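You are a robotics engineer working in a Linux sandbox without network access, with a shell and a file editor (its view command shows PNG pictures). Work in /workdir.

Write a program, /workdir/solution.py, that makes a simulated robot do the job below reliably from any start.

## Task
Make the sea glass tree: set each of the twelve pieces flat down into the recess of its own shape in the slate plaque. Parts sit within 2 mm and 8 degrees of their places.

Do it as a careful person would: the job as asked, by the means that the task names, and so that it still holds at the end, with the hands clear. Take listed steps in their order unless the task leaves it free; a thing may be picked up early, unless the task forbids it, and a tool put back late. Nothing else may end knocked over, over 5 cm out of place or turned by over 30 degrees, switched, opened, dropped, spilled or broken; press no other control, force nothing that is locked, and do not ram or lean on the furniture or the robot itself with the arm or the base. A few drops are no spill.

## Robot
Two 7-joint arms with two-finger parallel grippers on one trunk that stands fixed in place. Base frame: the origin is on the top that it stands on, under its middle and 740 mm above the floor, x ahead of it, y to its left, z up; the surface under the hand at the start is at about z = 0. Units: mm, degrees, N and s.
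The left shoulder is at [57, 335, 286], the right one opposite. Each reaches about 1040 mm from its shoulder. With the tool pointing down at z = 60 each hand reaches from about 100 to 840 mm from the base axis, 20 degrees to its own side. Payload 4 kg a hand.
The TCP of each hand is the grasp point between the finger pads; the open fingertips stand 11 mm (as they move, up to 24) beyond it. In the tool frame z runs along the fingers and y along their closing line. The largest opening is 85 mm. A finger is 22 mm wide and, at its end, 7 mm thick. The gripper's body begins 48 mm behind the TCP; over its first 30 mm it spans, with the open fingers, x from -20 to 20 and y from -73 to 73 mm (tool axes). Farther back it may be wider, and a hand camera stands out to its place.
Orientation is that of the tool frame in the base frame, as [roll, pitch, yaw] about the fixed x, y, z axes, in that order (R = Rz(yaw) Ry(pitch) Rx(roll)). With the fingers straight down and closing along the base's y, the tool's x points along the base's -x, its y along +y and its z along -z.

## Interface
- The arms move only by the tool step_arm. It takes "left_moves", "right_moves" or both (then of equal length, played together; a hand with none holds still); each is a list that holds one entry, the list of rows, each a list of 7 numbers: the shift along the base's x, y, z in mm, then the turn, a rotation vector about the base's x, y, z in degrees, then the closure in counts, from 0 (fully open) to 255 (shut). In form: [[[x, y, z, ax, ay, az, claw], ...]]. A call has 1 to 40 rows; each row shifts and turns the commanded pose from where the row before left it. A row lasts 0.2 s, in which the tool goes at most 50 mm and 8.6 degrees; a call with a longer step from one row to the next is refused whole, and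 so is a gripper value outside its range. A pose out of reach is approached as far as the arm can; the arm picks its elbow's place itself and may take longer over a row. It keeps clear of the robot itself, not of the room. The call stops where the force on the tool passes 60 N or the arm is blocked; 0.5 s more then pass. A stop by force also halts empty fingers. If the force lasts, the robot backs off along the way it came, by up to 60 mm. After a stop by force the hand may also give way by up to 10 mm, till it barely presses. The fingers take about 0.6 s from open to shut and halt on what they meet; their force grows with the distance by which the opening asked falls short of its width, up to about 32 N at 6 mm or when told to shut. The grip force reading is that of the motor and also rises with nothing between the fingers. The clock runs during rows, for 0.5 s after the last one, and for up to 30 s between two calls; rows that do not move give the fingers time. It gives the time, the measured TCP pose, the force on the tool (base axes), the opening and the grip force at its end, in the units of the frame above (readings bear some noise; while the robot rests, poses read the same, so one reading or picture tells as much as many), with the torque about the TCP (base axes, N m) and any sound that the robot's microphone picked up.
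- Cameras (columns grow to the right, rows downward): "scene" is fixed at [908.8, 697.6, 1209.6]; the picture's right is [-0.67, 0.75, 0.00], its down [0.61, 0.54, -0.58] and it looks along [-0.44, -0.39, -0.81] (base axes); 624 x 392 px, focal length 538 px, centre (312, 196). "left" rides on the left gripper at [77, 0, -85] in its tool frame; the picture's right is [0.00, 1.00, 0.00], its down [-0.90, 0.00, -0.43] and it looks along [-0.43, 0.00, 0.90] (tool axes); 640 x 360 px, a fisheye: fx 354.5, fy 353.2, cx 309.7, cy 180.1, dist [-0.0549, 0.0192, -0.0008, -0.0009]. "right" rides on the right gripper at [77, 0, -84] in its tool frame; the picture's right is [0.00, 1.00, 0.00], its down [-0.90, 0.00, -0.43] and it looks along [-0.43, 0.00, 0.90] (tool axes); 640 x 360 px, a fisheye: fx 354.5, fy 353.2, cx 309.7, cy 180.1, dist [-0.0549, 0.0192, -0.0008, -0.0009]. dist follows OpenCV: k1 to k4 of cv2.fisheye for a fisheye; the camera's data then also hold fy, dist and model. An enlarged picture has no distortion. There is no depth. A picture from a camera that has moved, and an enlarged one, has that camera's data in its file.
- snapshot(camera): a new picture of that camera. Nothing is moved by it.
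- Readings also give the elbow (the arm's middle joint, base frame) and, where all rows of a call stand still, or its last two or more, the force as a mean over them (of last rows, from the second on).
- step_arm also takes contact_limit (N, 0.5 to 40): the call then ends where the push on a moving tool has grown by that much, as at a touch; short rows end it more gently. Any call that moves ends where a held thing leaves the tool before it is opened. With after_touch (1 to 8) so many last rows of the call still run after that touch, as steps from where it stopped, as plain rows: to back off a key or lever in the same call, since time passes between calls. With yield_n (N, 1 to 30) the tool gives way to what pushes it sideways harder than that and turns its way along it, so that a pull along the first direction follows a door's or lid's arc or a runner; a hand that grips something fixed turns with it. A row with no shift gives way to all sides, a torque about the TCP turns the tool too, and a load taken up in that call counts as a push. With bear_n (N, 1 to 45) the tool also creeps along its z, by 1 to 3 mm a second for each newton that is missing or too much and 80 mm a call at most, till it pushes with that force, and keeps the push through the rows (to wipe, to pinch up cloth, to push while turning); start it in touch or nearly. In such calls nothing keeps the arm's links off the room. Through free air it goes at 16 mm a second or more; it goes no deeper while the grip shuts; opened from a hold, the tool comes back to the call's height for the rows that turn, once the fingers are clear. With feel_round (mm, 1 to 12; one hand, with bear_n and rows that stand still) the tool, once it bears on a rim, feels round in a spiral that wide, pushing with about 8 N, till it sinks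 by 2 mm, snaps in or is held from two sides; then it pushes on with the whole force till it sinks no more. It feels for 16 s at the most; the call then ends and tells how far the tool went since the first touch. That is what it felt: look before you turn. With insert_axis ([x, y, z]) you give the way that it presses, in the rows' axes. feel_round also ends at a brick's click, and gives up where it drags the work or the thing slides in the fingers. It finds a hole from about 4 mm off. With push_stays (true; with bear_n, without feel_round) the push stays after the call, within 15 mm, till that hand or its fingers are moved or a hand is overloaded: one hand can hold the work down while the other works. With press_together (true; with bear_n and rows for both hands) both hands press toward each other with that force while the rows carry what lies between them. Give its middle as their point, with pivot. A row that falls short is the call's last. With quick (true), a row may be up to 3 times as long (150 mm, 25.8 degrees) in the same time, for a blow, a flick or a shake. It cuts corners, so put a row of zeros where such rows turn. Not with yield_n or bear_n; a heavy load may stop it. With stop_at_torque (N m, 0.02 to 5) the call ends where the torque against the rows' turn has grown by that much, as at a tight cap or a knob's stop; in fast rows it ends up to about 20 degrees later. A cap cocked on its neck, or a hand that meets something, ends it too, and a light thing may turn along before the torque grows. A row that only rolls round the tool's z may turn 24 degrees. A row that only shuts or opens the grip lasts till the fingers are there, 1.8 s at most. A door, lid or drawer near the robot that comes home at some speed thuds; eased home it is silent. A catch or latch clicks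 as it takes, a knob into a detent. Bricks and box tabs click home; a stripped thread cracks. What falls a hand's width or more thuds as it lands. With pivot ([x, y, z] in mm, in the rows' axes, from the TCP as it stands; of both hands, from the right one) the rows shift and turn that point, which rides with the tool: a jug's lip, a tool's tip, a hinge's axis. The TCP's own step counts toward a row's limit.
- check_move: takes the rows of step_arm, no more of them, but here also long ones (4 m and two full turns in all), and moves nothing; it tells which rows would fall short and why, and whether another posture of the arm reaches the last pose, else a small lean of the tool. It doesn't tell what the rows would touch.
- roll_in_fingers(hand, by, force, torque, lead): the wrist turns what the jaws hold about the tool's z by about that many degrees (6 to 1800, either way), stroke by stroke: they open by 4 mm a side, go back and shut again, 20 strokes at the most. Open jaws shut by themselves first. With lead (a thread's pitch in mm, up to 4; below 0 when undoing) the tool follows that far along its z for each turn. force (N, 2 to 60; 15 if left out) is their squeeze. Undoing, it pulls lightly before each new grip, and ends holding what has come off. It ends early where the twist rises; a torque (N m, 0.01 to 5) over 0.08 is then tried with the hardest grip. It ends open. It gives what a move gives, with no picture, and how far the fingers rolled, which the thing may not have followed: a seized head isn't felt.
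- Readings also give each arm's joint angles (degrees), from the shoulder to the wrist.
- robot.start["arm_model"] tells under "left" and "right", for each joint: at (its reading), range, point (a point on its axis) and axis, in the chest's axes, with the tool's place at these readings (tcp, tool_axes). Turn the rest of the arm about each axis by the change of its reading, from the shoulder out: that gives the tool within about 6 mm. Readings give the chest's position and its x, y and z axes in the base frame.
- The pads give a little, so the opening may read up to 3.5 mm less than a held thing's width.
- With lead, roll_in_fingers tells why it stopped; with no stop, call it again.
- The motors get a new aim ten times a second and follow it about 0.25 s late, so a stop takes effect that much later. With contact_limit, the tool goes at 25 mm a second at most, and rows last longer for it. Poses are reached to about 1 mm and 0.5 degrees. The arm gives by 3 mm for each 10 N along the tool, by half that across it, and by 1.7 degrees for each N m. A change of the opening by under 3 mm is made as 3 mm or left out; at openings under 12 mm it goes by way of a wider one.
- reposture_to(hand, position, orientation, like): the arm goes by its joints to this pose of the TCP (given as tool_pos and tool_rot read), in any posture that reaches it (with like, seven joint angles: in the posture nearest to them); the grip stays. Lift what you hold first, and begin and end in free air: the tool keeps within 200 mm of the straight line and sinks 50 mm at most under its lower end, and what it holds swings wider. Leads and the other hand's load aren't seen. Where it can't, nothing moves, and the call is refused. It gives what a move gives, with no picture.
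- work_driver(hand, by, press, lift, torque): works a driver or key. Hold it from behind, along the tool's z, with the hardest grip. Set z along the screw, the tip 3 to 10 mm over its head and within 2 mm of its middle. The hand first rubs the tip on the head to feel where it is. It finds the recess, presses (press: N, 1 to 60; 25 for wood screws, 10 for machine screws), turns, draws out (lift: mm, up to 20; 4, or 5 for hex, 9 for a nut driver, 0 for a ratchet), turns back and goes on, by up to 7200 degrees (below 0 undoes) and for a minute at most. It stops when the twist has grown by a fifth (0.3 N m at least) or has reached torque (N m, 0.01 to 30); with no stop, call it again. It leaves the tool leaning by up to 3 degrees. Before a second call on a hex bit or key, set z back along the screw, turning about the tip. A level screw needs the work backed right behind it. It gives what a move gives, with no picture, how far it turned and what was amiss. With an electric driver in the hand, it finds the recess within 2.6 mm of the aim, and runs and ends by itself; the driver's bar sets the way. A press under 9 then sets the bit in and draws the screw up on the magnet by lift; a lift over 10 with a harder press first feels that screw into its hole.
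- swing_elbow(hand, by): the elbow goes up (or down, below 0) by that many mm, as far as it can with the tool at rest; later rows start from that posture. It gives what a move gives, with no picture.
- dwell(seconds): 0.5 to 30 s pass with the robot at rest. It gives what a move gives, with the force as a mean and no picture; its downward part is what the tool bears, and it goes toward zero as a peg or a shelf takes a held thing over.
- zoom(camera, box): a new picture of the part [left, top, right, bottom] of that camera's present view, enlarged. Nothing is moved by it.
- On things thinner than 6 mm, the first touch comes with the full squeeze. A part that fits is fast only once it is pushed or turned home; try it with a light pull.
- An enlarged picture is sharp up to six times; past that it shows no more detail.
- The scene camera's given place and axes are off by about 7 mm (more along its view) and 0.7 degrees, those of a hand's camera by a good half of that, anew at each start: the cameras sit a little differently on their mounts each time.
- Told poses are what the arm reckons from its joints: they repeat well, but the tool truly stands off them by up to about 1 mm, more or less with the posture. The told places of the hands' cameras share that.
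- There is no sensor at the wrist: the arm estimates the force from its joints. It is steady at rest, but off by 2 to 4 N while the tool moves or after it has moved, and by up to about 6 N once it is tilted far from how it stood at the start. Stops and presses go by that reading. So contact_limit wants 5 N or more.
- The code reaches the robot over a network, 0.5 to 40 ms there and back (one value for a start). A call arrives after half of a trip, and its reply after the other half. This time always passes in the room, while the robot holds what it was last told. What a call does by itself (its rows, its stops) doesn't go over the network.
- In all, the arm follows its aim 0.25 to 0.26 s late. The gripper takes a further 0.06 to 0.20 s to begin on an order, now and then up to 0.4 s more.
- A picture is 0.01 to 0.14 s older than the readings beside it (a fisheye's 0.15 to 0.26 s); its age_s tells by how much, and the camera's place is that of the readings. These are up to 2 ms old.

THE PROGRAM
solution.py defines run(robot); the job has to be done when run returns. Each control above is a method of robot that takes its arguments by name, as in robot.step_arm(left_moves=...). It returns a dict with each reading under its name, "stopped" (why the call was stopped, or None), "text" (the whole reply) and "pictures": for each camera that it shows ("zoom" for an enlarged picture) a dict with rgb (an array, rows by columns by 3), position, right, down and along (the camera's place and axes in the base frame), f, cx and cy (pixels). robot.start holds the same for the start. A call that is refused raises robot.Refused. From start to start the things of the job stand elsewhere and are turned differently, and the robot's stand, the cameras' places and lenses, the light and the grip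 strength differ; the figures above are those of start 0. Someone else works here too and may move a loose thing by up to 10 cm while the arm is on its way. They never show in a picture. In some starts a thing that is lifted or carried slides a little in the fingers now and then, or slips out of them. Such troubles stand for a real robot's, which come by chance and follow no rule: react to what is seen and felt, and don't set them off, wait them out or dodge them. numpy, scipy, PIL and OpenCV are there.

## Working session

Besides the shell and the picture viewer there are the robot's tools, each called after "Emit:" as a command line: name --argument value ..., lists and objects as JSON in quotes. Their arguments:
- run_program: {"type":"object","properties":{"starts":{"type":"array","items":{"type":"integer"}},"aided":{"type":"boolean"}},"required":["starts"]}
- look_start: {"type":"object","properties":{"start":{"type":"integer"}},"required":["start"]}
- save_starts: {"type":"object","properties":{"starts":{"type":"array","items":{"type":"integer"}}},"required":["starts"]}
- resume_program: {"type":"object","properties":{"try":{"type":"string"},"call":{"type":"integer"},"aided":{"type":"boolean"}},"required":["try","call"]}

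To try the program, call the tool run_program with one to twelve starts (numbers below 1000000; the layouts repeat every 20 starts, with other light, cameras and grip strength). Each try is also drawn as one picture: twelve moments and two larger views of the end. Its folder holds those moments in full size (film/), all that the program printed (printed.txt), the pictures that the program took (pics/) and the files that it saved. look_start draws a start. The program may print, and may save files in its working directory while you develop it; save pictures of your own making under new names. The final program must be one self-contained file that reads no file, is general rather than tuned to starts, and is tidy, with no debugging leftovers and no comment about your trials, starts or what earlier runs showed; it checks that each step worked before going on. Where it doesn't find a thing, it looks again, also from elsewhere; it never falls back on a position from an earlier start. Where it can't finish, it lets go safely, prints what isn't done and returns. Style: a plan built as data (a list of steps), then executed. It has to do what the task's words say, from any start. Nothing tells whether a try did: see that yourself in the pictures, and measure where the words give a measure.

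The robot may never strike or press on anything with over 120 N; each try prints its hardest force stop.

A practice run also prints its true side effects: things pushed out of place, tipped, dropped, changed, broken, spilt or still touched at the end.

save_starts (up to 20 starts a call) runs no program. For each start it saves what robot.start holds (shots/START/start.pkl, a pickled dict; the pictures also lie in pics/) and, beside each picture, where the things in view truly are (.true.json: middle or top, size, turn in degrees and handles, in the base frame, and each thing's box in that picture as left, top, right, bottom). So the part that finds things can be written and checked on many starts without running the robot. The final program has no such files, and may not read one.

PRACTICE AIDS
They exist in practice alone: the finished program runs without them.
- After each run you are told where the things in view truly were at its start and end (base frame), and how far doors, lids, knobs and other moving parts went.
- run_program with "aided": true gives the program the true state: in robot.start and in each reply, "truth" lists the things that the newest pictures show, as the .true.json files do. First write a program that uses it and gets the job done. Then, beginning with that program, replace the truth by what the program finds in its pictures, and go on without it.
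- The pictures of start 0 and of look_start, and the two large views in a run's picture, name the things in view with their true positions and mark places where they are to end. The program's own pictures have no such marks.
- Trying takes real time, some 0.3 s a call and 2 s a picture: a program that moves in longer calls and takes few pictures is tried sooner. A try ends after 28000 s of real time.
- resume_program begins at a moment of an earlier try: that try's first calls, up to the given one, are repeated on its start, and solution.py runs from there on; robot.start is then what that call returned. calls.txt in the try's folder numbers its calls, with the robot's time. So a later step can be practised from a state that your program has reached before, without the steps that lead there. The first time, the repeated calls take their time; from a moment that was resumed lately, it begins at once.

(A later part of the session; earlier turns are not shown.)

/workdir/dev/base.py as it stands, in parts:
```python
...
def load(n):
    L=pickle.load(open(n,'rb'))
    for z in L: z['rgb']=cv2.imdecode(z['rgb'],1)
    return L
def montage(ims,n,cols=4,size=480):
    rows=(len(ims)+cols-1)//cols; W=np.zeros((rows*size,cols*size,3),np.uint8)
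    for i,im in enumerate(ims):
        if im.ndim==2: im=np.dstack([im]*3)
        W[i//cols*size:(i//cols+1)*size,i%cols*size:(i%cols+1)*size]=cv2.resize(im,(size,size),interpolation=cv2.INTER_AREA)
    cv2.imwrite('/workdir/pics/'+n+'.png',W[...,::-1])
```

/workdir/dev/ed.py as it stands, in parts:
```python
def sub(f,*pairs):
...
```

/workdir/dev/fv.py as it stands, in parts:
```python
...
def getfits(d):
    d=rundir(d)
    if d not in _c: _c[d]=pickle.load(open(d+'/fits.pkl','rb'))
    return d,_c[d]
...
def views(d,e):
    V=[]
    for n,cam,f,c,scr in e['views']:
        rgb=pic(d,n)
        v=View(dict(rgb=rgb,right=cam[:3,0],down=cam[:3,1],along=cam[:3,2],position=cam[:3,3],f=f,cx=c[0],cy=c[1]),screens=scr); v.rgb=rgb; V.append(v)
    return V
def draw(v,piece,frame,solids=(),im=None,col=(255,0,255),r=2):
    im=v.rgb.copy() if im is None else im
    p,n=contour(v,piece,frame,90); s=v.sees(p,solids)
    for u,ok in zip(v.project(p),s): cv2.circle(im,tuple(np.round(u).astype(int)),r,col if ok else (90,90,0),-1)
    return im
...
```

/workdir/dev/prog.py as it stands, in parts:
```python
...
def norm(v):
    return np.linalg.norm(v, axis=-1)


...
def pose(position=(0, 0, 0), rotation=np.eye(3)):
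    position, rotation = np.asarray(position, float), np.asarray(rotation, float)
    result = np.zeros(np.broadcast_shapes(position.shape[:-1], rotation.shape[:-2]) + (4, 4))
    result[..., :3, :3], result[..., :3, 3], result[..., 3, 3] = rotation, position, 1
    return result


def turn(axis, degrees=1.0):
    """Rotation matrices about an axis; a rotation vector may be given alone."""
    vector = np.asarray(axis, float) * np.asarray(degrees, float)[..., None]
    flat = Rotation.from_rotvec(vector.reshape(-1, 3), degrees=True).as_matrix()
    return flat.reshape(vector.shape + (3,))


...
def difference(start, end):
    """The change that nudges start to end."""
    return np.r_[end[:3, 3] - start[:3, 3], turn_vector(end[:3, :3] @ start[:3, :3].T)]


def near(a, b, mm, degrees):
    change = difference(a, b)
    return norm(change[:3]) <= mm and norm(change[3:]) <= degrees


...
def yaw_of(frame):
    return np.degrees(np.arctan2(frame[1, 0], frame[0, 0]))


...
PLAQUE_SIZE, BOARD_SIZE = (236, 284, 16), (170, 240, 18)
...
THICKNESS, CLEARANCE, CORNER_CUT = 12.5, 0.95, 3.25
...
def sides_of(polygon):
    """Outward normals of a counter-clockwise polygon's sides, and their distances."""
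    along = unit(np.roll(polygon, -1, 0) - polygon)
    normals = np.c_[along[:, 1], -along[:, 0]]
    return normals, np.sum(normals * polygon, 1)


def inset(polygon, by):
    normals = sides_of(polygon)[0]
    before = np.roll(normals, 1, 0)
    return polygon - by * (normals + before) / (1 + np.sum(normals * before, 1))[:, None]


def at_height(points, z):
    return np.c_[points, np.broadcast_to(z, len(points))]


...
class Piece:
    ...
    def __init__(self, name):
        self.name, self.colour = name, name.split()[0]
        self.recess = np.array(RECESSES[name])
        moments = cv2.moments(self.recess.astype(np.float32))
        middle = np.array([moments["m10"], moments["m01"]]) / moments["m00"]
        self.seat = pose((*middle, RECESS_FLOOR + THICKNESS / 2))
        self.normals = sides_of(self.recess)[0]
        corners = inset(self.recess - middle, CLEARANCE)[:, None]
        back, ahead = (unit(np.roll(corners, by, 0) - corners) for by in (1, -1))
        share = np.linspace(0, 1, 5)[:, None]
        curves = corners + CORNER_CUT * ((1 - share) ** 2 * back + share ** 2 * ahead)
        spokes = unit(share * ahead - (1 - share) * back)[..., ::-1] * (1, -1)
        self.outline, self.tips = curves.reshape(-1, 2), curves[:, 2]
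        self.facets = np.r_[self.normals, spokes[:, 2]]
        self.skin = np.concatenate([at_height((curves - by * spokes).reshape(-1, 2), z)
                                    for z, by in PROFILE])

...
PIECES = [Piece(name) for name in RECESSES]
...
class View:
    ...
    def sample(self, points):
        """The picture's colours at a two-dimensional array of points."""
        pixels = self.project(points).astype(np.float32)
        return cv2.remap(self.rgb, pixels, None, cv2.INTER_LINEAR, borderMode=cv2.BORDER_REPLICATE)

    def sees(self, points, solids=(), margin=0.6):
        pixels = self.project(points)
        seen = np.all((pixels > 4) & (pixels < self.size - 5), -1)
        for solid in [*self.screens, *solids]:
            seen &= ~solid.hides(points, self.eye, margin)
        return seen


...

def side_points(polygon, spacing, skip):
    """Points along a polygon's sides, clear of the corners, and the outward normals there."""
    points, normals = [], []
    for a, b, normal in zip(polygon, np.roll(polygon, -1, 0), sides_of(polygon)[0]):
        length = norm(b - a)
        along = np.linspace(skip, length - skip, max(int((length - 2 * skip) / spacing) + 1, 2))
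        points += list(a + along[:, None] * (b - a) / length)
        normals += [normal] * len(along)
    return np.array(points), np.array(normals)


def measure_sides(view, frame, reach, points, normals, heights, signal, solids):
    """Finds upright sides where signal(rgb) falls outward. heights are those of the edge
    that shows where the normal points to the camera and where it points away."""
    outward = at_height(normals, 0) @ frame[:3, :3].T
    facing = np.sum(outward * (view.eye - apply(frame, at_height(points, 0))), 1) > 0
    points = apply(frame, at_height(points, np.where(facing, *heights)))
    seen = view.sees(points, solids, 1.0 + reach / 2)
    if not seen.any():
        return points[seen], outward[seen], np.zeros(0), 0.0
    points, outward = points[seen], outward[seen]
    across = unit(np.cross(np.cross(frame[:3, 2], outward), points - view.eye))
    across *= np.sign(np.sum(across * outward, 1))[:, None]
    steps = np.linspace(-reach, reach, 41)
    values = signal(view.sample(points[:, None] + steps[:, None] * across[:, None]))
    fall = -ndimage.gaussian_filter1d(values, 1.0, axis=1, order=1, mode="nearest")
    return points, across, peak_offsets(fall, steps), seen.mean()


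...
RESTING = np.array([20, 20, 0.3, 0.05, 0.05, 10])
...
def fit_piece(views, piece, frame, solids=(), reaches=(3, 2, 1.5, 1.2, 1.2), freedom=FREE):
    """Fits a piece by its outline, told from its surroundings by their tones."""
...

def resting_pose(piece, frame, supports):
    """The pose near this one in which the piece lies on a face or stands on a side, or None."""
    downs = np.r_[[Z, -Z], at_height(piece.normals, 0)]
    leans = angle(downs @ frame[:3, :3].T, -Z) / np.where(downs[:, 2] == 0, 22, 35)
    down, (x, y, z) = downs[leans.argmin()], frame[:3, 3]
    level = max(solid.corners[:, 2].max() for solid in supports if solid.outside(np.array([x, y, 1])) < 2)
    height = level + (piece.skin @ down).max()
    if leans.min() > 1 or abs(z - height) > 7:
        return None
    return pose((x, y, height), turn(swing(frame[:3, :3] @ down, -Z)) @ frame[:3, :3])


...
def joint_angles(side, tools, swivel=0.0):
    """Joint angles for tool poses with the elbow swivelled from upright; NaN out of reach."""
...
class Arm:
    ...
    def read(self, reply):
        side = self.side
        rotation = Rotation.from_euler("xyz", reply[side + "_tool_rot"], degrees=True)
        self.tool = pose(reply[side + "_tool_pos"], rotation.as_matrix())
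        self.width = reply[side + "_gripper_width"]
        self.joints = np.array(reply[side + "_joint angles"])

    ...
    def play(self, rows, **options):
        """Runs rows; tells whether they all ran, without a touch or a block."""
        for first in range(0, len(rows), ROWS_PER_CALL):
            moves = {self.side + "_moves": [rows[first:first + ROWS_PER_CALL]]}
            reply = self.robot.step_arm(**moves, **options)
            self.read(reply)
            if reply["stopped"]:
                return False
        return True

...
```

```bash
cd /workdir; cat build.sh; cat dev/tracer.py dev/ed.py dev/tv.py dev/fv.py dev/t_rec.py dev/t_plan.py; ls runs runs/010_start0 | head -80
```

```text
#!/bin/sh
cd /workdir; cat src/*.py | sed -e :a -e '/^\n*$/{$d;N;ba' -e '}' > dev/prog.py
"""Dev harness: traces steps, fits and calls into files of the run folder."""
import sys,time,pickle,traceback
sys.path.insert(0,'/workdir/dev')
import numpy as np, prog
from prog import *
from util import tp
np.set_printoptions(precision=1,suppress=True,linewidth=200)
def install(robot,plan=None):
    out=open('trace.txt','w',buffering=1); S=dict(n=0,t=0,pic=0,truth=robot.start.get('truth'),depth=0); fits=[]; calls=[]; t0=time.time()
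    def log(*a): print(f"[{S['n']} t{S['t']:.0f}]",' '*S['depth'],*a,file=out)
    class Spy:
        start=robot.start; Refused=robot.Refused
        def __getattr__(s,n):
            def f(**k):
                S['n']+=1
                try: r=getattr(robot,n)(**k)
                except robot.Refused as e:
                    log('REFUSED',n,str(e)[:150]); calls.append(('refused',k,{})); raise
                S['t']=r.get('t',S['t']); S['last']=r
                if r.get('truth'): S['truth']=r['truth']
                if n=='zoom': S['pic']=S['n']
                if r.get('stopped'): log('STOP',r['stopped'][:90] if isinstance(r['stopped'],str) else r['stopped'])
                if n=='check_move' and 'fall short' in r['text']: log('check:',r['text'][:170].replace('\n',' '))
                if n=='reposture_to': log('reposture')
                if r.get('sound') or r.get('sounds'): log('SOUND',r.get('sound') or r.get('sounds'))
                calls.append((n,k,{a:b for a,b in r.items() if a not in('pictures','truth')})); return r
            return f
    V=prog.View.__init__
    def vinit(s,*a,**k): V(s,*a,**k); s.n=S['pic']
    prog.View.__init__=vinit
    def vs(views): return [(v.n,v.camera,v.focal,v.centre,v.screens) for v in views]
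    def who(p): return f"#{PIECES.index(p)}"
    def fr(f): return f"{f[:3,3]} yaw{yaw_of(f):.0f} tilt{angle(f[:3,2],Z):.0f}"
    R=prog.recognise; FP=prog.fit_piece; FQ=prog.fit_plaque
    def rec(views,pieces,point,supports,solids):
        S['in']=1; F=R(views,pieces,point,supports,solids); S['in']=0
        fits.append(dict(kind='rec',views=vs(views),pieces=[PIECES.index(p) for p in pieces],point=point,supports=supports,solids=solids,res=[(PIECES.index(f.piece),f.frame,f.error) for f in F]))
        oth=[round(float(g.doubt),2) for g in F[1:] if g.piece is not F[0].piece or not near(g.frame,F[0].frame,3,12)]
        log(f'rec{len(fits)-1}',pieces[0].colour,len(views),*( [who(F[0].piece),fr(F[0].frame),f'err{F[0].error:.2f} d{F[0].doubt:.2f}',oth[:2]] if F else ['none',point])); return F
    def fp(views,piece,frame,solids=(),**k):
        f=FP(views,piece,frame,solids,**k)
        if not S.get('in'):
            fits.append(dict(kind='fit',views=vs(views),piece=PIECES.index(piece),frame=frame,solids=solids,k=k,res=f.frame,err=f.error,by=sys._getframe(1).f_code.co_name))
            if S.get('lastpic')!=views[0].n or f.error<.2: log(f'fit{len(fits)-1}',fits[-1]['by'],who(piece),f'err{f.error:.2f} seen{f.seen:.1f}',difference(frame,f.frame))
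            S['lastpic']=views[0].n
        return f
    def fq(views,frame,empty,seated=(),solids=(),**k):
        f=FQ(views,frame,empty,seated,solids,**k)
        fits.append(dict(kind='plq',views=vs(views),empty=[PIECES.index(p) for p in empty],frame=frame,solids=solids,k=k,res=f.frame,err=f.error))
        if 'freedom' in k or len(views)>1: log(f'plq{len(fits)-1} err{f.error:.2f} seen{f.seen:.2f}',difference(frame,f.frame))
        return f
    prog.recognise,prog.fit_piece,prog.fit_plaque=rec,fp,fq
    def wrap(cls,name,after=None,before=True):
        g=getattr(cls,name)
        def f(s,*a,**k):
            def d(x):
                if isinstance(x,Arm): return x.side
                if isinstance(x,Piece): return who(x)
                if isinstance(x,Grasps): return f"grasp(w{x.widths[0]:.0f} flaw{x.flaws[0]:.1f} appr{x.tools[0,:3,2]} at{x.tools[0,:3,3]})"
                return '' if isinstance(x,View) else str(x)[:40]
            if before: log(name.upper(),*map(d,a))
            S['depth']+=1
            try: r=g(s,*a,**k)
            except Trouble as e: log('TROUBLE',name,e); raise
            finally: S['depth']-=1
            if after: after(s,r,*a)
            return r
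        setattr(cls,name,f)
    for n in ('pick','seat','lay_down','hand_over','find','nudge','review'):
        if hasattr(Job,n): wrap(Job,n)
    wrap(Job,'survey',lambda s,r:log('plaque',fr(s.scene.plaque),[fr(b) for b in s.scene.boards],[difference(np.eye(4),a.correction) for a in s.arms]))
    wrap(Job,'identify',lambda s,r,*a:pickle.dump((s.scene.plaque,s.scene.boards,{PIECES.index(p):f for p,f in s.scene.loose.items()}),open(f"scene{S['n']}.pkl",'wb')),False)
    wrap(Job,'close_on',lambda s,r,a,p,g:log(f'closed {a.width:.1f} vs {g.widths[0]:.1f}'),False)
    wrap(Scene,'best_pick',lambda s,r,*a:log(f'plan cost {r[0]:.1f}'),False)
    wrap(Arm,'feel',lambda s,r,g,*a:log(f'feel left {r:.1f}',difference(g,s.tool),'F',np.array(S['last'][s.side+'_contact_force'])),False)
    wrap(Arm,'settle',lambda s,r,g:near(s.tool,g,.6,.5) or log('settle',difference(g,s.tool)),False)
    def finish():
        pickle.dump(fits,open('fits.pkl','wb')); pickle.dump(calls,open('calls.pkl','wb'))
        print(f"calls {S['n']} sim {S['t']:.0f}s real {time.time()-t0:.0f}s")
    return Spy(),finish,log
def run(robot):
    spy,finish,log=install(robot)
    try: prog.run(spy)
    except Exception: log(traceback.format_exc()); print('CRASH',traceback.format_exc()[-300:])
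    finish()
def sub(f,*pairs):
    f='/workdir/src/'+[n for n in __import__('os').listdir('/workdir/src') if n.startswith(f)][0]
    s=open(f).read()
    for a,b in zip(pairs[::2],pairs[1::2]):
        if isinstance(a,tuple):
            i=s.index(a[0]); j=s.index(a[1],i+1) if a[1] else len(s); s=s[:i]+b+s[j:]
        else:
            assert s.count(a)==1,(s.count(a),a); s=s.replace(a,b)
    open(f,'w').write(s)
import sys,re,glob
# compact trace view: one line per piece with anomalies
for d in sys.argv[1:]:
  for f in sorted(glob.glob(f'/workdir/runs/{d}*/trace.txt')):
    print('==',f.split('/')[-2]); line=''; cur=None
    for l in open(f):
        m=re.match(r'\[(\d+) t(\d+)\]\s+(.*)',l.rstrip())
        if not m: line+=' | '+l.strip()[:110]; continue
        n,t,s=m.groups(); w=s.split()
        if w[0] in('PICK','FIND','NUDGE'):
            k=[x for x in w if x.startswith('#')][0]
            if k!=cur: print(line[:1500]); line=f'{k}@{n}'; cur=k
            fl=re.search(r'flaw(\S+)',s); line+=' '+(w[1][0].upper()+'pick'+(f'({fl[1]})' if float(fl[1])>.5 else '') if w[0]=='PICK' else w[0].lower())
        elif w[0] in('SEAT','LAY_DOWN','HAND_OVER','SURVEY','REVIEW'): line+=' '+w[0].lower()
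        elif w[0]=='TROUBLE': line+=f' !![{n}:{" ".join(w[2:])[:48]}]'
        elif w[0] in('STOP','REFUSED','SOUND'): line+=f' [{n}:{s[s.find(":")+1:][:36] if w[0]=="STOP" else s[:60]}]'
        elif w[0]=='reposture': line+=' reposture'
        elif w[0]=='check:': line+=' x'
        elif w[0].startswith('rec'):
            e=re.search(r' d(\S+)',s)
            if not e or float(e[1])>.22: line+=f' {w[0]}:{w[1][:3]}{w[2]}:{e[1] if e else "none"}'
        elif w[0].startswith(('fit','plq')):
            e=float(re.search(r'err(\S+)',s)[1]); v=[abs(float(x)) for x in s[s.rindex('[')+1:-1].split()]
            if e>.22 or (w[0][0]=='f' and (max(v[:3])>1.8 or max(v[3:])>4)): line+=f' {w[0]}({w[1][:4]} e{e} {max(v[:3])}mm {max(v[3:])}d)'
        elif w[0]=='feel' and float(w[2])>1.3: line+=f' left{w[2]}'
    print(line[:1500],f'end t{t}')
from util import *
import glob
def rundir(d): return sorted(glob.glob(f'/workdir/runs/{d}*'))[-1]
_c={}
def getfits(d):
    d=rundir(d)
    if d not in _c: _c[d]=pickle.load(open(d+'/fits.pkl','rb'))
    return d,_c[d]
_p={}
def pic(d,n):
    if d not in _p:
        C=pickle.load(open(d+'/calls.pkl','rb')); ns=[i+1 for i,c in enumerate(C) if c[0]=='zoom']
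        _p[d]=dict(zip(ns,sorted(glob.glob(d+'/pics/*_zoom.png'),key=lambda f:int(f.split('/')[-1].split('_')[0]))))
    return cv2.imread(_p[d][n])[...,::-1].copy()
def views(d,e):
    V=[]
    for n,cam,f,c,scr in e['views']:
        rgb=pic(d,n)
        v=View(dict(rgb=rgb,right=cam[:3,0],down=cam[:3,1],along=cam[:3,2],position=cam[:3,3],f=f,cx=c[0],cy=c[1]),screens=scr); v.rgb=rgb; V.append(v)
    return V
def draw(v,piece,frame,solids=(),im=None,col=(255,0,255),r=2):
    im=v.rgb.copy() if im is None else im
    p,n=contour(v,piece,frame,90); s=v.sees(p,solids)
    for u,ok in zip(v.project(p),s): cv2.circle(im,tuple(np.round(u).astype(int)),r,col if ok else (90,90,0),-1)
    return im
def show(d,i,nv=6):
    d,F=getfits(d); e=F[i]; V=views(d,e); ims=[]
    for v in V[:nv]:
        if e['kind']=='rec': im=draw(v,PIECES[e['res'][0][0]],e['res'][0][1],e['solids']) if e['res'] else v.rgb.copy()
        elif e['kind']=='fit': im=draw(v,PIECES[e['piece']],e['res'],e['solids'],draw(v,PIECES[e['piece']],e['frame'],col=(255,255,255),r=1))
        else:
            im=v.rgb.copy()
            for k in e['empty']: cv2.polylines(im,[np.round(v.project(apply(e['res'],at_height(PIECES[k].recess,RECESS_LIP)))).astype(np.int32)],True,(255,0,255),1)
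        cv2.putText(im,str(i),(5,30),0,1,(255,0,0),2); ims.append(im)
    return ims
if __name__=='__main__':
    ims=[];d=None
    for a in sys.argv[1:]:
        if '_' in a: d=a
        elif a[0]=='p': ims.append(pic(rundir(d),int(a[1:])))
        else: ims+=show(d,int(a.split(':')[0]),int((a+':6').split(':')[1]))
    n=len(ims); montage(ims,'a',min(n,4),400 if n>3 else 500)
from data import *
cal=pickle.load(open('cal.pkl','rb')); rng=np.random.default_rng(0)
def box_truth(p,f):
    lo,hi=p.outline.min(0),p.outline.max(0); c=apply(f,[[*(lo+hi)/2,0]])[0]
    return c,yaw_of(f),angle(f[:3,2],Z)
ims=[];keep=[]
for s in (0,)+STARTS:
    if s: L,tr=dataset(s); pl,bo=truth_frames(tr)
    else: L=load('/workdir/runs/007_start0/log.pkl'); bo=[flat_pose(330,-130,0,90),flat_pose(330,360,0,90)]
    solids=[slab(cal[s]['plaque'],PLAQUE_SIZE)]+[slab(b,BOARD_SIZE) for b in bo]+ROBOT_FEET
    for k in range(12):
        Zs=[z for z in L if z['kind']=='piece' and z['k']==k]; t=Zs[0]['t']
        V=[mkview(z,cal[s][z['hand']]) for z in Zs]
        t0=time.time()
        F=recognise(V,[p for p in PIECES if p.colour==COL[k]],np.array(t['centre'])+rng.normal(0,3,3),[TABLE]+solids[:3],solids)
        if not F: print(s,k,len(V),'none'); ims+=[z['rgb'] for z in Zs[:2]]; continue
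        f=F[0]; c,yaw,tilt=box_truth(f.piece,f.frame)
        oth=[g for g in F[1:] if g.piece is not f.piece or not near(g.frame,f.frame,3,12)]
        dy=(yaw-t['yaw']+180)%360-180
        bad=f.piece is not PIECES[k] or abs(tilt-t['tilt'])>3 or norm(c-t['centre'])>2.2 or abs(dy)>3
        if not bad: keep.append((s,k,f.frame))
        if bad or f.error>.2 or (oth and oth[0].doubt<1.3*f.doubt):
            print(s,k,len(V),'BAD' if bad else '   ',PIECES.index(f.piece),(c-t['centre']).round(1),round(dy,1),round(tilt,1),t['tilt'],'err',round(f.error,2),round(f.seen,2),[round(g.doubt,2) for g in oth[:2]],round(time.time()-t0,1))
            if bad and f.error>.22: ims+=[draw(z,v,f.piece,f.frame,solids) for z,v in zip(Zs,V)]
print(len(keep)); pickle.dump(keep,open('fits.pkl','wb'))
if ims: montage(ims[:24],'a',4,380)
from data import *
fits=pickle.load(open('fits.pkl','rb')); cal=pickle.load(open('cal.pkl','rb'))
class RB: start=pickle.load(open('/workdir/shots/0/start.pkl','rb'))
arms=[Arm(RB,s) for s in SIDES]
for s in STARTS[:3]:
    tr=pickle.load(open(f'/workdir/runs/008_start{s}/truth.pkl','rb')); sc=Scene(); sc.plaque,sc.boards=truth_frames(tr)
    sc.loose={PIECES[k]:f for ss,k,f in fits if ss==s}
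    for p in sorted(sc.loose,key=lambda p:-sc.loose[p][2,2]):
        t=time.time(); c,a,g=sc.best_pick(arms,p,[]); f=sc.loose[p]
        o=f'{s} #{PIECES.index(p)} tilt {angle(f[:3,2],Z):.0f} cost {c:.1f} {time.time()-t:.1f}s '
        if a:
            o+=f'{a.side} w{g.widths[0]:.0f} flaw {g.flaws[0]:.1f} tooltilt {angle((f@g.tools[0])[:3,2],-Z):.0f} seat {sc.seat_costs(a,p,g)[0]:.1f} lay {lay_costs(g)[0][0]:.1f}'
            if c>4:
                ot=arms[a is arms[0]]; T,C=sc.takings(ot,p); C=sc.handovers(g,T,C); i=C.argmin(); a.grasp=g; t=time.time(); M=meeting_frames(a,ot,T[i])
                o+=f' hand {C[i]:.1f} flaw {T.flaws[i]:.1f} seat {sc.seat_costs(ot,p,T[i])[0]:.1f} meet {len(M)} {time.time()-t:.1f}s'
                if M: o+=f' {M[0][:3,3]} {(M[0]@g.tools[0])[:3,2]} {(M[0]@T.tools[i])[:3,2]}'
        if c>1.5: print(o)
        del sc.loose[p]; sc.seated.add(p)
runs:
002_start1
004_start0
005_start0
006_start0
007_start0
008_start13
008_start17
008_start3
008_start6
008_start7
009_start6
010_start0
010_start3
010_start7

runs/010_start0:
calls.pkl
calls.txt
film
film.png
fits.pkl
pics
printed.txt
scene203.pkl
solution.py
trace.txt
```

```bash
cd /workdir; python3 dev/tv.py 010 | cut -c1-260 | head -150
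```

```text
== 010_start0
 survey x x x x reposture rec20:bro3:0.23 x x x rec29:yel3:none x x x x x x x x reposture rec30:yel3:0.38
#9@203 Lpick(1.0) seat
#0@223 Rpick seat
#3@245 Lpick seat
#4@268 Rpick seat
#11@290 Lpick seat
#2@310 Lpick seat
#7@330 Lpick seat
#6@348 Lpick seat
#8@366 Lpick hand_over seat
#1@401 Lpick fit80(pick e0.23 0.7mm 0.5d) hand_over seat
#5@439 Rpick(0.8) lay_down Rpick seat end t682
== 010_start3
 survey rec18:bro3:0.25 rec19:bro4:0.23 rec20:bro5:0.24 rec21:bro6:0.24 x x
#8@180 Lpick x x x x !![187:the left arm finds no way to [ 276. -209. 92.]] Lpick seat
#10@206 Lpick seat
#1@224 Rpick seat
#9@245 Rpick(1.3) seat
#4@264 Rpick seat
#2@282 Rpick seat
#7@302 Lpick seat
#11@324 Rpick(0.7) seat
#3@344 Lpick(1.4) hand_over fit73(meas e0.23 0.7mm 3.2d) fit82(meas e0.15 0.6mm 5.6d) seat
#0@380 Rpick(0.7) lay_down Rpick seat
#5@414 Lpick(2.5) lay_down Rpick x x x x !![439:the right arm finds no way to [322. 257. 93.]] Rpick x x x x !![444:the right arm finds no way to [322. 257. 93.]] Rpick x x x x !![449:the right arm finds no way to [337. 256. 92.]] Rpick x x x x !![454:the righ
#6@454 Lpick fit105(pick e0.53 0.2mm 4.8d) !![457:it no longer lies as it did] find rec106:aqu3:none survey plq107(err0 e0.48 0.9mm 0.1d) x x Lpick(0.6) hand_over seat x x x x !![537:the right arm finds no way to [285. 124. 86.]] lay_down x x x x Rpick seat x 
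#5@800 Lpick seat
#6@821 Rpick seat x x x x !![838:the right arm finds no way to [291. 119. 85.]] lay_down Rpick x x x x !![849:the right arm finds no way to [ 353. -117. 91.]] Rpick seat x x x x !![864:the right arm finds no way to [292. 120. 86.]] lay_down Lpick seat review e
== 010_start7
 survey rec23:yel3:0.63 rec28:yel3:0.64 rec29:yel4:0.67 rec30:yel3:0.59 rec31:yel4:0.62 rec32:yel5:0.66 rec33:yel3:0.48 rec34:yel4:0.52
#3@209 Rpick seat
#1@228 Rpick seat
#8@249 Rpick(0.7) seat
#10@269 Lpick seat
#11@287 Lpick seat
#7@307 Lpick seat
#2@327 Rpick seat
#6@349 Lpick seat
#5@371 Rpick seat
#9@393 Rpick(1.1) hand_over seat
#0@432 find survey x plq88(err0 e0.45 1.3mm 1.2d) rec89:yel3:0.58 rec90:yel3:0.33
#4@478 Rpick(1.8) hand_over seat end t745
```

```bash
cd /workdir; cat > dev/t_post.py <<'E'
from util import *
import glob
np.set_printoptions(precision=0,suppress=True,linewidth=220)
d=sys.argv[1]; C=pickle.load(open(glob.glob(f'/workdir/runs/{d}')[0]+'/calls.pkl','rb'))
lo,hi=int(sys.argv[2]),int(sys.argv[3])
def tool(r,s): return pose(r[s+'_tool_pos'],Rotation.from_euler('xyz',r[s+'_tool_rot'],degrees=True).as_matrix())
for i,(n,k,r) in enumerate(C):
    if not lo<=i+1<=hi: continue
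    if n in('step_arm','reposture_to'):
        s='left' if 'left_moves' in k or k.get('hand')=='left' else 'right'
        T=tool(r,s); q=np.array(r[s+'_joint angles'])
        sw=min(range(-90,91,5),key=lambda w:np.nan_to_num(np.abs((joint_angles(s,T,w)-q+180)%360-180)[:6].sum(),nan=1e4))
        print(i+1,n[:4],s[0],T[:3,3],(T[:3,2]*100),'q',q,'nom',joint_angles(s,T),'sw',sw,'err',np.abs((joint_angles(s,T,sw)-q+180)%360-180).max().round())
    elif n=='check_move' and 'fall short' in r['text']: print(i+1,'X',r['text'][:300].replace('\n',' '))
E
cd dev; python3 t_post.py 010_start3 1 200 | awk 'NR%2==0' | cut -c1-250 | head -70
```

```text
4 step l [231. 150. 344.] [-18.  -0. -98.] q [ 108.   41.  124.  105.  -30.  109. -161.] nom [-142.    3.  180.  103.   -6.   87.  142.] sw 65 err 5.0
12 step l [440. 300. 342.] [ 20.   0. -98.] q [ 72.   0.  69. 101.   1.  67.  -4.] nom [  5.   2.  -0. 100.   1.  67.  -6.] sw 5 err 5.0
18 step r [ 231. -150.  343.] [-18.   1. -98.] q [ 50.  -3.  11. 104.  -6.  87. 142.] nom [-142.    3. -180.  104.   -6.   87.  142.] sw -20 err 99.0
26 step r [ 441. -300.  342.] [ 19.  -1. -98.] q [ 33.   1.  28. 100.   1.  68.  -5.] nom [ 6.  2.  0. 99.  2. 68. -6.] sw 0 err 28.0
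34 step r [253. 108. 204.] [-18. -32. -93.] q [ 58.  45. -14.  63.   7.  94. 136.] nom [ 65.  44.   0.  64.  -1.  94. 142.] sw 10 err 1.0
38 step r [284. -38. 180.] [-21.  26. -94.] q [  80.   26.   60.  116.  -46.   66. -112.] nom [  36.   18.   -0.  115.  -25.   51. -136.] sw -25 err 4.0
44 step r [ 330. -660.  250.] [   0.   -0. -100.] q [ -7.  29.  67.  96. -28.  74.  30.] nom [-51.  19.  -0.  94.  -0.  67.   1.] sw -35 err 2.0
49 step l [201. -15. 180.] [ 31.  12. -94.] q [119.  26.  50. 112.  -0.  52.  22.] nom [ 83.  21.   0. 111.  23.  56.  -3.] sw 25 err 4.0
55 step l [349.   0. 180.] [-12.  32. -94.] q [ 80.  46.  52.  81. -23.  86. -23.] nom [ 53.  38.   0.  79.   6.  82. -50.] sw 35 err 3.0
61 step l [318. 468. 140.] [  0. -21. -98.] q [ 10.  29.  67. 124. -39.  62.  -9.] nom [-39.  18.   0. 123. -13.  48. -42.] sw 30 err 3.0
67 step l [239. 308. 108.] [-37.  73. -58.] q [ 40.  44.   1. 119.  19.  70. 147.] nom [ 40.  44.  -0. 119.  20.  70. 146.] sw 0 err 1.0
73 step l [145. 477. 101.] [ 61. -63. -48.] q [-91.  51.  22. 124. -34.  76. 171.] nom [-107.   49.    0.  124.  -26.   67.  156.] sw 15 err 3.0
79 step l [221. 307. 119.] [-65.  27. -71.] q [  6.  37. -14. 119.  10.  70. 113.] nom [ 16.  36.  -0. 120.   5.  69. 122.] sw -10 err 3.0
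85 step l [191. 268. 127.] [-37.  71. -60.] q [ 14.  54. -52. 120.  30.  86. 100.] nom [ 49.  40.  -0. 121.  11.  72. 137.] sw -40 err 1.0
89 step l [282. 386.  95.] [-47. -37. -80.] q [-56.  48. -47. 113.  18.  67. 114.] nom [-25.  38.  -0. 114.  -9.  65. 148.] sw -35 err 3.0
93 step l [103. 424. 119.] [ 27. -65. -71.] q [-63.  39.  49. 136. -27.  68. -92.] nom [ -98.   32.   -0.  134.  -12.   58. -123.] sw 30 err 2.0
99 step l [421. 322. 129.] [-39.  37. -84.] q [ 18.  40.   7.  94.  13.  75. -71.] nom [ 14.  40.  -0.  94.  16.  76. -75.] sw 5 err 1.0
105 step l [304. 184. 138.] [ -9.  48. -87.] q [  68.   31.   29.  113.    5.   62. -131.] nom [  48.   29.    0.  112.   17.   65. -147.] sw 15 err 1.0
111 step l [247. 100.  92.] [ 22.  62. -75.] q [  88.   43.   21.  109.   13.   63. -136.] nom [  74.   42.    0.  108.   24.   67. -149.] sw 15 err 1.0
117 step l [292. 306. 100.] [-50.  -1. -86.] q [  29.   37.   37.  118.  -20.   65. -124.] nom [   3.   33.    0.  116.   -2.   61. -147.] sw 20 err 4.0
123 step l [330. 660. 250.] [  -0.   -0. -100.] q [ 80. -44.  94.  96.  44.  83. -41.] nom [-51.  19.  -0.  94.   0.  67.   1.] sw 50 err 85.0
128 step r [349.  41. 100.] [-43. -27. -86.] q [ 47.  56.   0.  64.  -8.  90. 132.] nom [ 47.  56.  -0.  64.  -8.  90. 131.] sw 0 err 0.0
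134 step r [163. -61. 149.] [-14. -21. -97.] q [ 62.  21.  -6. 116.  -1.  58. 142.] nom [ 66.  21.  -0. 116.  -3.  57. 144.] sw 0 err 6.0
140 step r [198.  35. 101.] [-43. -26. -86.] q [ 59.  45.   1.  89. -14.  74. 125.] nom [ 59.  45.   0.  89. -14.  74. 125.] sw 0 err 1.0
146 step r [ 528. -141.  100.] [-44.  24. -86.] q [ 17.  55.  14.  66. -28.  87. 118.] nom [ 11.  55.  -0.  65. -19.  84. 112.] sw -10 err 2.0
152 step r [ 338. -265.   91.] [-43.  50. -75.] q [ -5.  41.  11. 112. -31.  68. 156.] nom [-12.  41.  -0. 112. -26.  65. 150.] sw -5 err 3.0
158 step r [ 187. -139.  136.] [ 12. -32. -94.] q [ 83.  17.  13. 129.  12.  50.  97.] nom [ 73.  18.   0. 128.  16.  51.  91.] sw -5 err 2.0
164 step r [ 336. -238.  130.] [-38.  37. -85.] q [ 22.  34.  37. 115. -37.  72.  90.] nom [ -3.  31.  -0. 114. -23.  63.  72.] sw -20 err 1.0
170 step r [ 333. -311.   96.] [-47.  38. -80.] q [-19.  40.  -8. 109. -12.  65. 136.] nom [-13.  39.  -0. 110. -17.  66. 141.] sw 5 err 0.0
175 X right hand would fall short: row 3, 4 (row 3: joint 4 at its end (1 is at the shoulder); short by 10.0 mm and 6.0 degrees; another posture of the arm reaches the last pose)
178 step r [ 278. -358.  137.] [  2.  69. -72.] q [-63.  31. -19. 128. -25.  56. 127.] nom [-49.  29.  -0. 129. -32.  61. 137.] sw 10 err 1.0
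182 step r [ 330. -661.  250.] [   1.   -0. -100.] q [-39.  19.  17.  95.  -6.  67.   7.] nom [-51.  19.  -0.  94.  -0.  66.   1.] sw -5 err 4.0
184 X left hand would fall short: row 6, 7, 8, 9, 10 (row 6: joint 6, 7 at its end (1 is at the shoulder); short by 82.0 mm and 17.0 degrees; another posture of the arm reaches the last pose)
186 X left hand would fall short: row 6, 7, 8, 9, 10, 11, 12, 13, 14, 15, 16, 17, 18 (row 6: joint 3, 7 at its end (1 is at the shoulder); short by 40.0 mm and 32.0 degrees; another posture of the arm reaches the last pose)
191 step l [ 274. -210.   58.] [  -0.   -0. -100.] q [ 76.  51.  15.  76. -15.  55. 147.] nom [ 68.  51.  -0.  75.  -0.  54. 137.] sw 10 err 2.0
193 step l [ 274. -209.   58.] [  -1.   -0. -100.] q [ 76.  51.  15.  76. -15.  55. 147.] nom [ 68.  51.   0.  75.  -0.  54. 137.] sw 10 err 2.0
195 step l [ 275. -210.   48.] [   0.    0. -100.] q [ 77.  52.  16.  76. -16.  54. 148.] nom [ 68.  52.  -0.  75.   0.  53. 137.] sw 15 err 3.0
199 step l [330.  34. 100.] [  -0.    0. -100.] q [ 95.  58.  85. 114. -62.  74. -77.] nom [  47.   29.    0.  112.   -0.   39. -137.] sw 65 err 2.0
```

```bash
cd /workdir; grep -n -B1 -A1 -i repost runs/010_start0/calls.txt | cut -c1-220 | head -20; cd dev; python3 - <<'E'
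import pickle,numpy as np
C=pickle.load(open('/workdir/runs/010_start0/calls.pkl','rb'))
for i,(n,k,r) in enumerate(C):
    if n=='reposture_to': print(k, r['text'][:300]); print([c[2].get('left_joint angles') for c in C[i-1:i+1]],[c[2].get('right_joint angles') for c in C[i-1:i+1]],C[i-1][2].get('t'),r['t'])
E
cat util.py data.py | head -60
```

```text
19-19 24.6 s step_arm
20:20 30.6 s reposture_to
21-21 30.6 s check_move
--
190-190 275.0 s step_arm
191:191 283.8 s reposture_to
192-192 283.8 s check_move
{'hand': 'left', 'position': [440.0, 300.0, 220.0], 'orientation': [180.0, 0.0, -1.2722218725854067e-14], 'like': [4.513988458001262, 15.426420248926753, -8.256689912513486e-16, 105.6295946827037, 2.563766580312456e-16, 58.94398506836955, -4.513988458001257]} t: 30.6
left_tool_pos: [439.8, 300.0, 219.9]
left_tool_rot: [-180.0, 0.1, 0.1]
left_contact_force: [0.8, 0.4, -0.4]
left_wrist_torque: [-0.25, 0.1, 0.06]
left_gripper_width: 85.1
left_grasp_force: 0.1
left_joint angles: [4.1, 15.4, -0.2, 105.6, 0.0, 59.1, -4.4]
left_elbow: [172.3, 327.0, 691.1]
righ
[[-114.0, -7.7, -107.8, 98.0, -9.2, 68.5, 7.9], [4.1, 15.4, -0.2, 105.6, 0.0, 59.1, -4.4]] [[-10.2, 27.0, 60.7, 95.4, -24.6, 72.4, 26.0], [-10.2, 27.0, 60.7, 95.4, -24.6, 72.4, 26.0]] 24.6 30.6
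{'hand': 'right', 'position': [440.0, -300.0, 220.0], 'orientation': [180.0, 0.0, -1.2722218725854067e-14], 'like': [4.513988458001262, 15.426420248926753, -8.256689912513486e-16, 105.6295946827037, 2.563766580312456e-16, 58.94398506836955, -4.513988458001271]} t: 283.8
left_tool_pos: [329.9, 660.3, 249.7]
left_tool_rot: [-179.9, 0.0, 49.8]
left_contact_force: [0.3, 1.8, -0.7]
left_wrist_torque: [-0.31, 0.06, -0.07]
left_gripper_width: 85.1
left_grasp_force: 0.1
left_joint angles: [-51.9, 19.1, -1.4, 94.1, 0.7, 66.7, 0.4]
left_elbow: [141.0, 441.8, 683.0]

[[-51.9, 19.1, -1.4, 94.1, 0.7, 66.7, 0.4], [-51.9, 19.1, -1.4, 94.1, 0.7, 66.7, 0.4]] [[-130.3, 29.7, 2.8, 124.1, -28.2, 84.7, 147.1], [2.4, 15.6, -2.6, 105.4, 0.9, 59.1, -5.1]] 275.0 283.8
import sys,pickle,time,json,os
sys.path.insert(0,'/workdir/dev')
import numpy as np, cv2
from prog import *
from base import load, montage
np.set_printoptions(precision=2,suppress=True,linewidth=170)
SZ={(33,35):0,(41,32):1,(34,29):2,(41,25):3,(37,32):4,(40,21):5,(34,30):6,(43,28):7,(30,29):8,(39,25):9,(39,30):10,(38,25):11}
def tp(truth): return {SZ[int(t['size'][0]),int(t['size'][1])]:t for t in truth if 'piece' in t['name']}
MOUNT0=pose([77.5,0,-84.3],np.array([[0,1,0],[-.9025,0,-.4307],[-.4307,0,.9025]]).T)
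class Rec:
    def __init__(s,robot): s.rb=robot; s.log=[]; s.arms={h:Arm(robot,h) for h in SIDES}
    def zoom(s,h,box,**tag):
        r=s.rb.zoom(camera=h,box=[float(b) for b in box]); z=dict(r['pictures']['zoom']); z.update(tag,hand=h,box=box)
        if h!='scene': a=s.arms[h]; z.update(tool=a.tool,width=a.width,q=a.joints)
        z['rgb']=cv2.imencode('.png',z['rgb'])[1].ravel()
        s.log.append(z); return z
    def pix(s,h,P):
        v=apply(inverse(s.arms[h].tool@MOUNT0),[P])[0]; r=np.hypot(v[0],v[1]); th=np.arctan2(r,v[2])
        td=th*(1-.0549*th**2+.0192*th**4-.0008*th**6-.0009*th**8)
        return np.array([309.7+354.5*td*v[0]/r,180.1+353.2*td*v[1]/r]),np.linalg.norm(v)
    def zoom_at(s,h,P,size,strict=False,**tag):
        u,d=s.pix(h,P); a=min(size/2/d*354,180); v=np.clip(u,a,np.array([640,360])-a)
        if strict and (norm(u-v)>a*.3): return None
        return s.zoom(h,[v[0]-a,v[1]-a,v[0]+a,v[1]+a],**tag)
    def save(s,n='log.pkl'): pickle.dump(s.log,open(n,'wb'))
def cam_pose(c,target,yaw):
    R=turn(Z,yaw)@np.array([[0,1,0],[1,0,0],[0,0,-1.]]).T
    return pose(c,turn(swing(-Z,np.array(target,float)-c))@R)@inverse(MOUNT0)
def camT(z): 
    R=np.array([z['right'],z['down'],z['along']]).T; u,_,v=np.linalg.svd(R); return pose(z['position'],u@v)
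def proj(z,P,T=None):
    v=apply(inverse(camT(z) if T is None else T),P); return v[...,:2]/v[...,2:]*z['f']+[z['cx'],z['cy']]
def gn(res,x,nprior,its=4,eps=1e-3,c=2.0,damp=1e-6):
    x=np.array(x,float)
    for _ in range(its):
        r=res(x); J=np.array([(res(x+eps*e)-r)/eps for e in np.eye(len(x))]).T
        w=1/(1+(r/max(c,2*np.median(abs(r))))**2); 
        if nprior: w[-nprior:]=1
        x-=np.linalg.solve(J.T@(J*w[:,None])+damp*np.eye(len(x)),J.T@(w*r))
    return x
class Spy:
    """Logs every call and reply."""
    def __init__(s,robot): s._r=robot; s.start=robot.start; s.Refused=robot.Refused; s.calls=[]
    def __getattr__(s,n):
        def f(**k):
            t=time.time()
            try: r=getattr(s._r,n)(**k)
            except s.Refused as e:
                s.calls.append((n,k,{'refused':str(e)},time.time()-t)); raise
            s.calls.append((n,k,{a:b for a,b in r.items() if a!='pictures'},time.time()-t)); return r
        return f
    def save(s): pickle.dump(s.calls,open('calls.pkl','wb'))
from util import *
STARTS=(3,6,7,13,17)
COL=['yellow','green','aqua','white','green','blue','aqua','aqua','white','green','blue','brown']
def dataset(s):
    return load(f'/workdir/runs/008_start{s}/log.pkl'),pickle.load(open(f'/workdir/runs/008_start{s}/truth.pkl','rb'))
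def mkview(z,corr=np.eye(4)):
    v=View(z,corr); v.screens=hand_solids(z["tool"],z["width"])[:7]; return v
def truth_frames(tr):
```

```bash
cd /workdir/dev; python3 fv.py 010_start7 23 90:1 010_start0 30 29:1
```

```text
(no output)
```

View /workdir/pics/a.png

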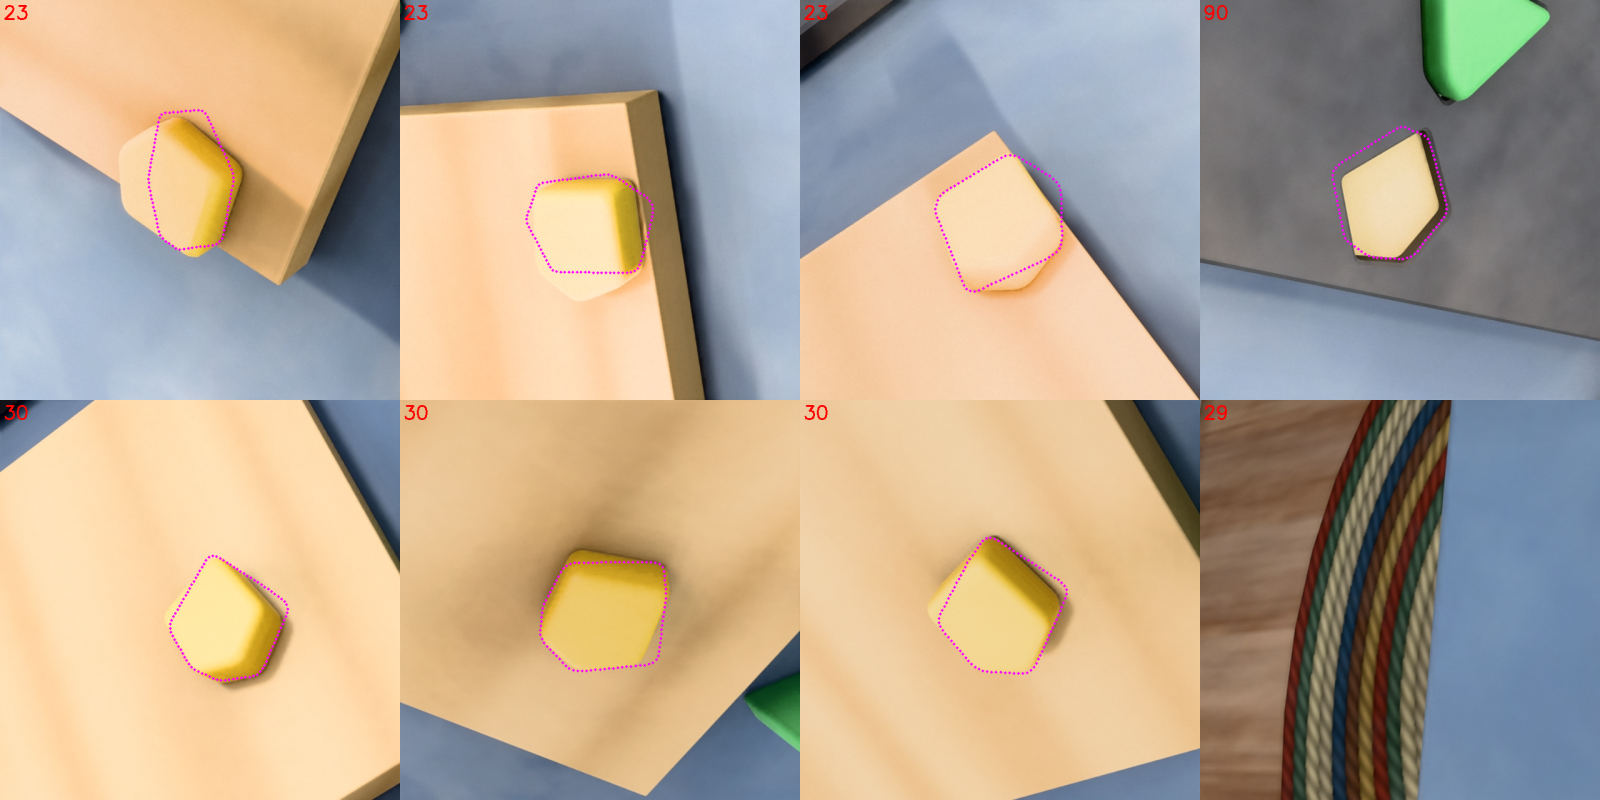

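```bash
cd /workdir/dev; cat > e1.py <<'E'
from ed import sub
sub('30',
'''def resting_pose(piece, frame, supports):''',
'''def edge_field(views, cells, height):
    """How clearly the views show an edge at each cell of a level, and which way it runs: as a
    vector at twice the angle of its normal."""
    total = 0
    for view in views:
        points = np.dstack([cells, np.full(cells.shape[:2], height)])
        rgb = cv2.GaussianBlur(view.sample(points), (0, 0), 1.0)
        slopes = np.gradient(rgb, axis=0) + 1j * np.gradient(rgb, axis=1)
        power = (np.abs(slopes) ** 2).sum(-1)
        total = total + view.sees(points) * (slopes ** 2).sum(-1) / (power + 8 * np.median(power) + 0.1)
    return cv2.GaussianBlur(np.dstack([total.real, total.imag]).astype(np.float32), (0, 0), 1.8) / len(views)


def flat_guesses(views, pieces, point, count=4):
    """Pieces and poses in which they lie flat with their upper rims on edges in the views."""
    step, found = 0.5, []
    line = np.arange(-48, 48.1, step)
    cells = point[:2] + np.stack(np.meshgrid(line, line, indexing="ij"), -1)
    for level in (0, BOARD_SIZE[2] - 0.5):
        edges = edge_field(views, cells, level + THICKNESS - 1)[::2, ::2]
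        for piece, tip, yaw in itertools.product(pieces, (0, 180), range(0, 360, 5)):
            rotation = turn(Z, yaw) @ turn(X, tip)
            points, normals = (part @ rotation[:2, :2].T for part in piece.rim)
            doubled = (normals @ (1, 1j)) ** 2
            pattern = np.zeros((61, 61, 2), np.float32)
            np.add.at(pattern, tuple(np.round(points.T + 30).astype(int)), np.c_[doubled.real, doubled.imag])
            scores = cv2.matchTemplate(edges, pattern, cv2.TM_CCORR) / len(points)
            cell = np.array(np.unravel_index(scores.argmax(), scores.shape))
            found.append((scores.max(), piece, pose((*cells[tuple(2 * (cell + 30))], level + THICKNESS / 2), rotation)))
    result = []
    for _, piece, frame in sorted(found, key=lambda guess: -guess[0]):
        if not any(piece is other and near(frame, there, 6, 20) for other, there in result):
            result.append((piece, frame))
            if len(result) == count:
                break
    return result


def resting_pose(piece, frame, supports):''',
('def side_points(','def measure_sides'),'',
)
sub('20','def at_height(','''def side_points(polygon, spacing, skip):
    """Points along a polygon's sides, clear of the corners, and the outward normals there."""
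    points, normals = [], []
    for a, b, normal in zip(polygon, np.roll(polygon, -1, 0), sides_of(polygon)[0]):
        length = norm(b - a)
        along = np.linspace(skip, length - skip, max(int((length - 2 * skip) / spacing) + 1, 2))
        points += list(a + along[:, None] * (b - a) / length)
        normals += [normal] * len(along)
    return np.array(points), np.array(normals)


def at_height(''',
'''        self.facets = ''','''        self.rim = side_points(inset(self.recess - middle, CLEARANCE + 0.5), 1, 2)
        self.facets = ''')
E
python3 e1.py; ../build.sh; cat > t_flat.py <<'E'
from fv import *
ims=[]
for d,i in (('010_start7',23),('010_start7',89),('010_start0',30)):
    d,F=getfits(d); e=F[i]; V=views(d,e)
    for v in V: v.rgb=cv2.GaussianBlur(v.rgb.astype(np.float32),(0,0),.9)
    t=time.time(); G=flat_guesses(V,[PIECES[k] for k in e['pieces']],e['point']); print(time.time()-t,V[0].size,e['point'])
    fs=[]
    for p,f in G:
        r=fit_piece(V,p,resting_pose(p,f,e['supports']) if resting_pose(p,f,e['supports']) is not None else f,e['supports'][1:]+e['solids'],freedom=RESTING); fs.append(r)
        print(f[:3,3],round(yaw_of(f)),f[2,2].round(),'->',difference(f,r.frame),round(r.error,2))
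    r=min(fs,key=lambda r:r.error)
    ims+=[draw(v,r.piece,r.frame).astype(np.uint8) for v in V[:3]]
    line=np.arange(-48,48.1,.5); cells=e['point'][:2]+np.stack(np.meshgrid(line,line,indexing='ij'),-1)
    ims.append(np.dstack([np.clip(norm(edge_field(V,cells,29))*300,0,255).astype(np.uint8)]*3))
montage(ims,'a',4,330)
E
python3 t_flat.py
```

```text
0.5161647796630859 [640 640] [ 393. -252.   20.]
[ 390.   -259.     23.75] 140 1.0 -> [ 0.08 -0.14  0.48 -0.   -0.    0.29] 0.13
[ 390.   -259.     23.75] 40 -1.0 -> [-0.11  0.61  0.39  0.   -0.   -3.63] 0.39
[ 391.   -260.     23.75] -35 -1.0 -> [ 0.3  -0.07  0.32 -0.   -0.    5.71] 0.39
[ 390.   -260.     23.75] -140 1.0 -> [ 0.57  0.4   0.4   0.   -0.   -0.96] 0.54
0.49819326400756836 [640 640] [ 393. -255.   20.]
[ 390.   -259.     23.75] 140 1.0 -> [-0.02 -0.11  0.61 -0.   -0.    0.35] 0.16
[ 390.   -260.     23.75] 40 -1.0 -> [-0.13  1.24  0.5   0.    0.   -2.45] 0.5
[ 390.   -260.     23.75] -35 -1.0 -> [-0.21  1.77  0.4   0.    0.   -7.96] 0.4
[ 389.   -261.     23.75] -145 1.0 -> [ 1.56  0.99  0.51 -0.    0.    5.77] 0.5
0.5075666904449463 [640 640] [ 399. -153.   20.]
[ 398.   -153.     23.75] 155 1.0 -> [ 0.41  0.58  0.54 -0.    0.   -2.92] 0.07
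[ 398.   -153.     23.75] 55 -1.0 -> [ 0.05  1.36  0.39  0.    0.   -7.54] 0.34
[ 398.   -152.     23.75] -30 -1.0 -> [-0.55 -0.19  0.38  0.   -0.   -1.19] 0.35
[ 398.   -153.     23.75] 70 1.0 -> [ 1.38  1.18  0.67 -0.   -0.    2.27] 0.5
```

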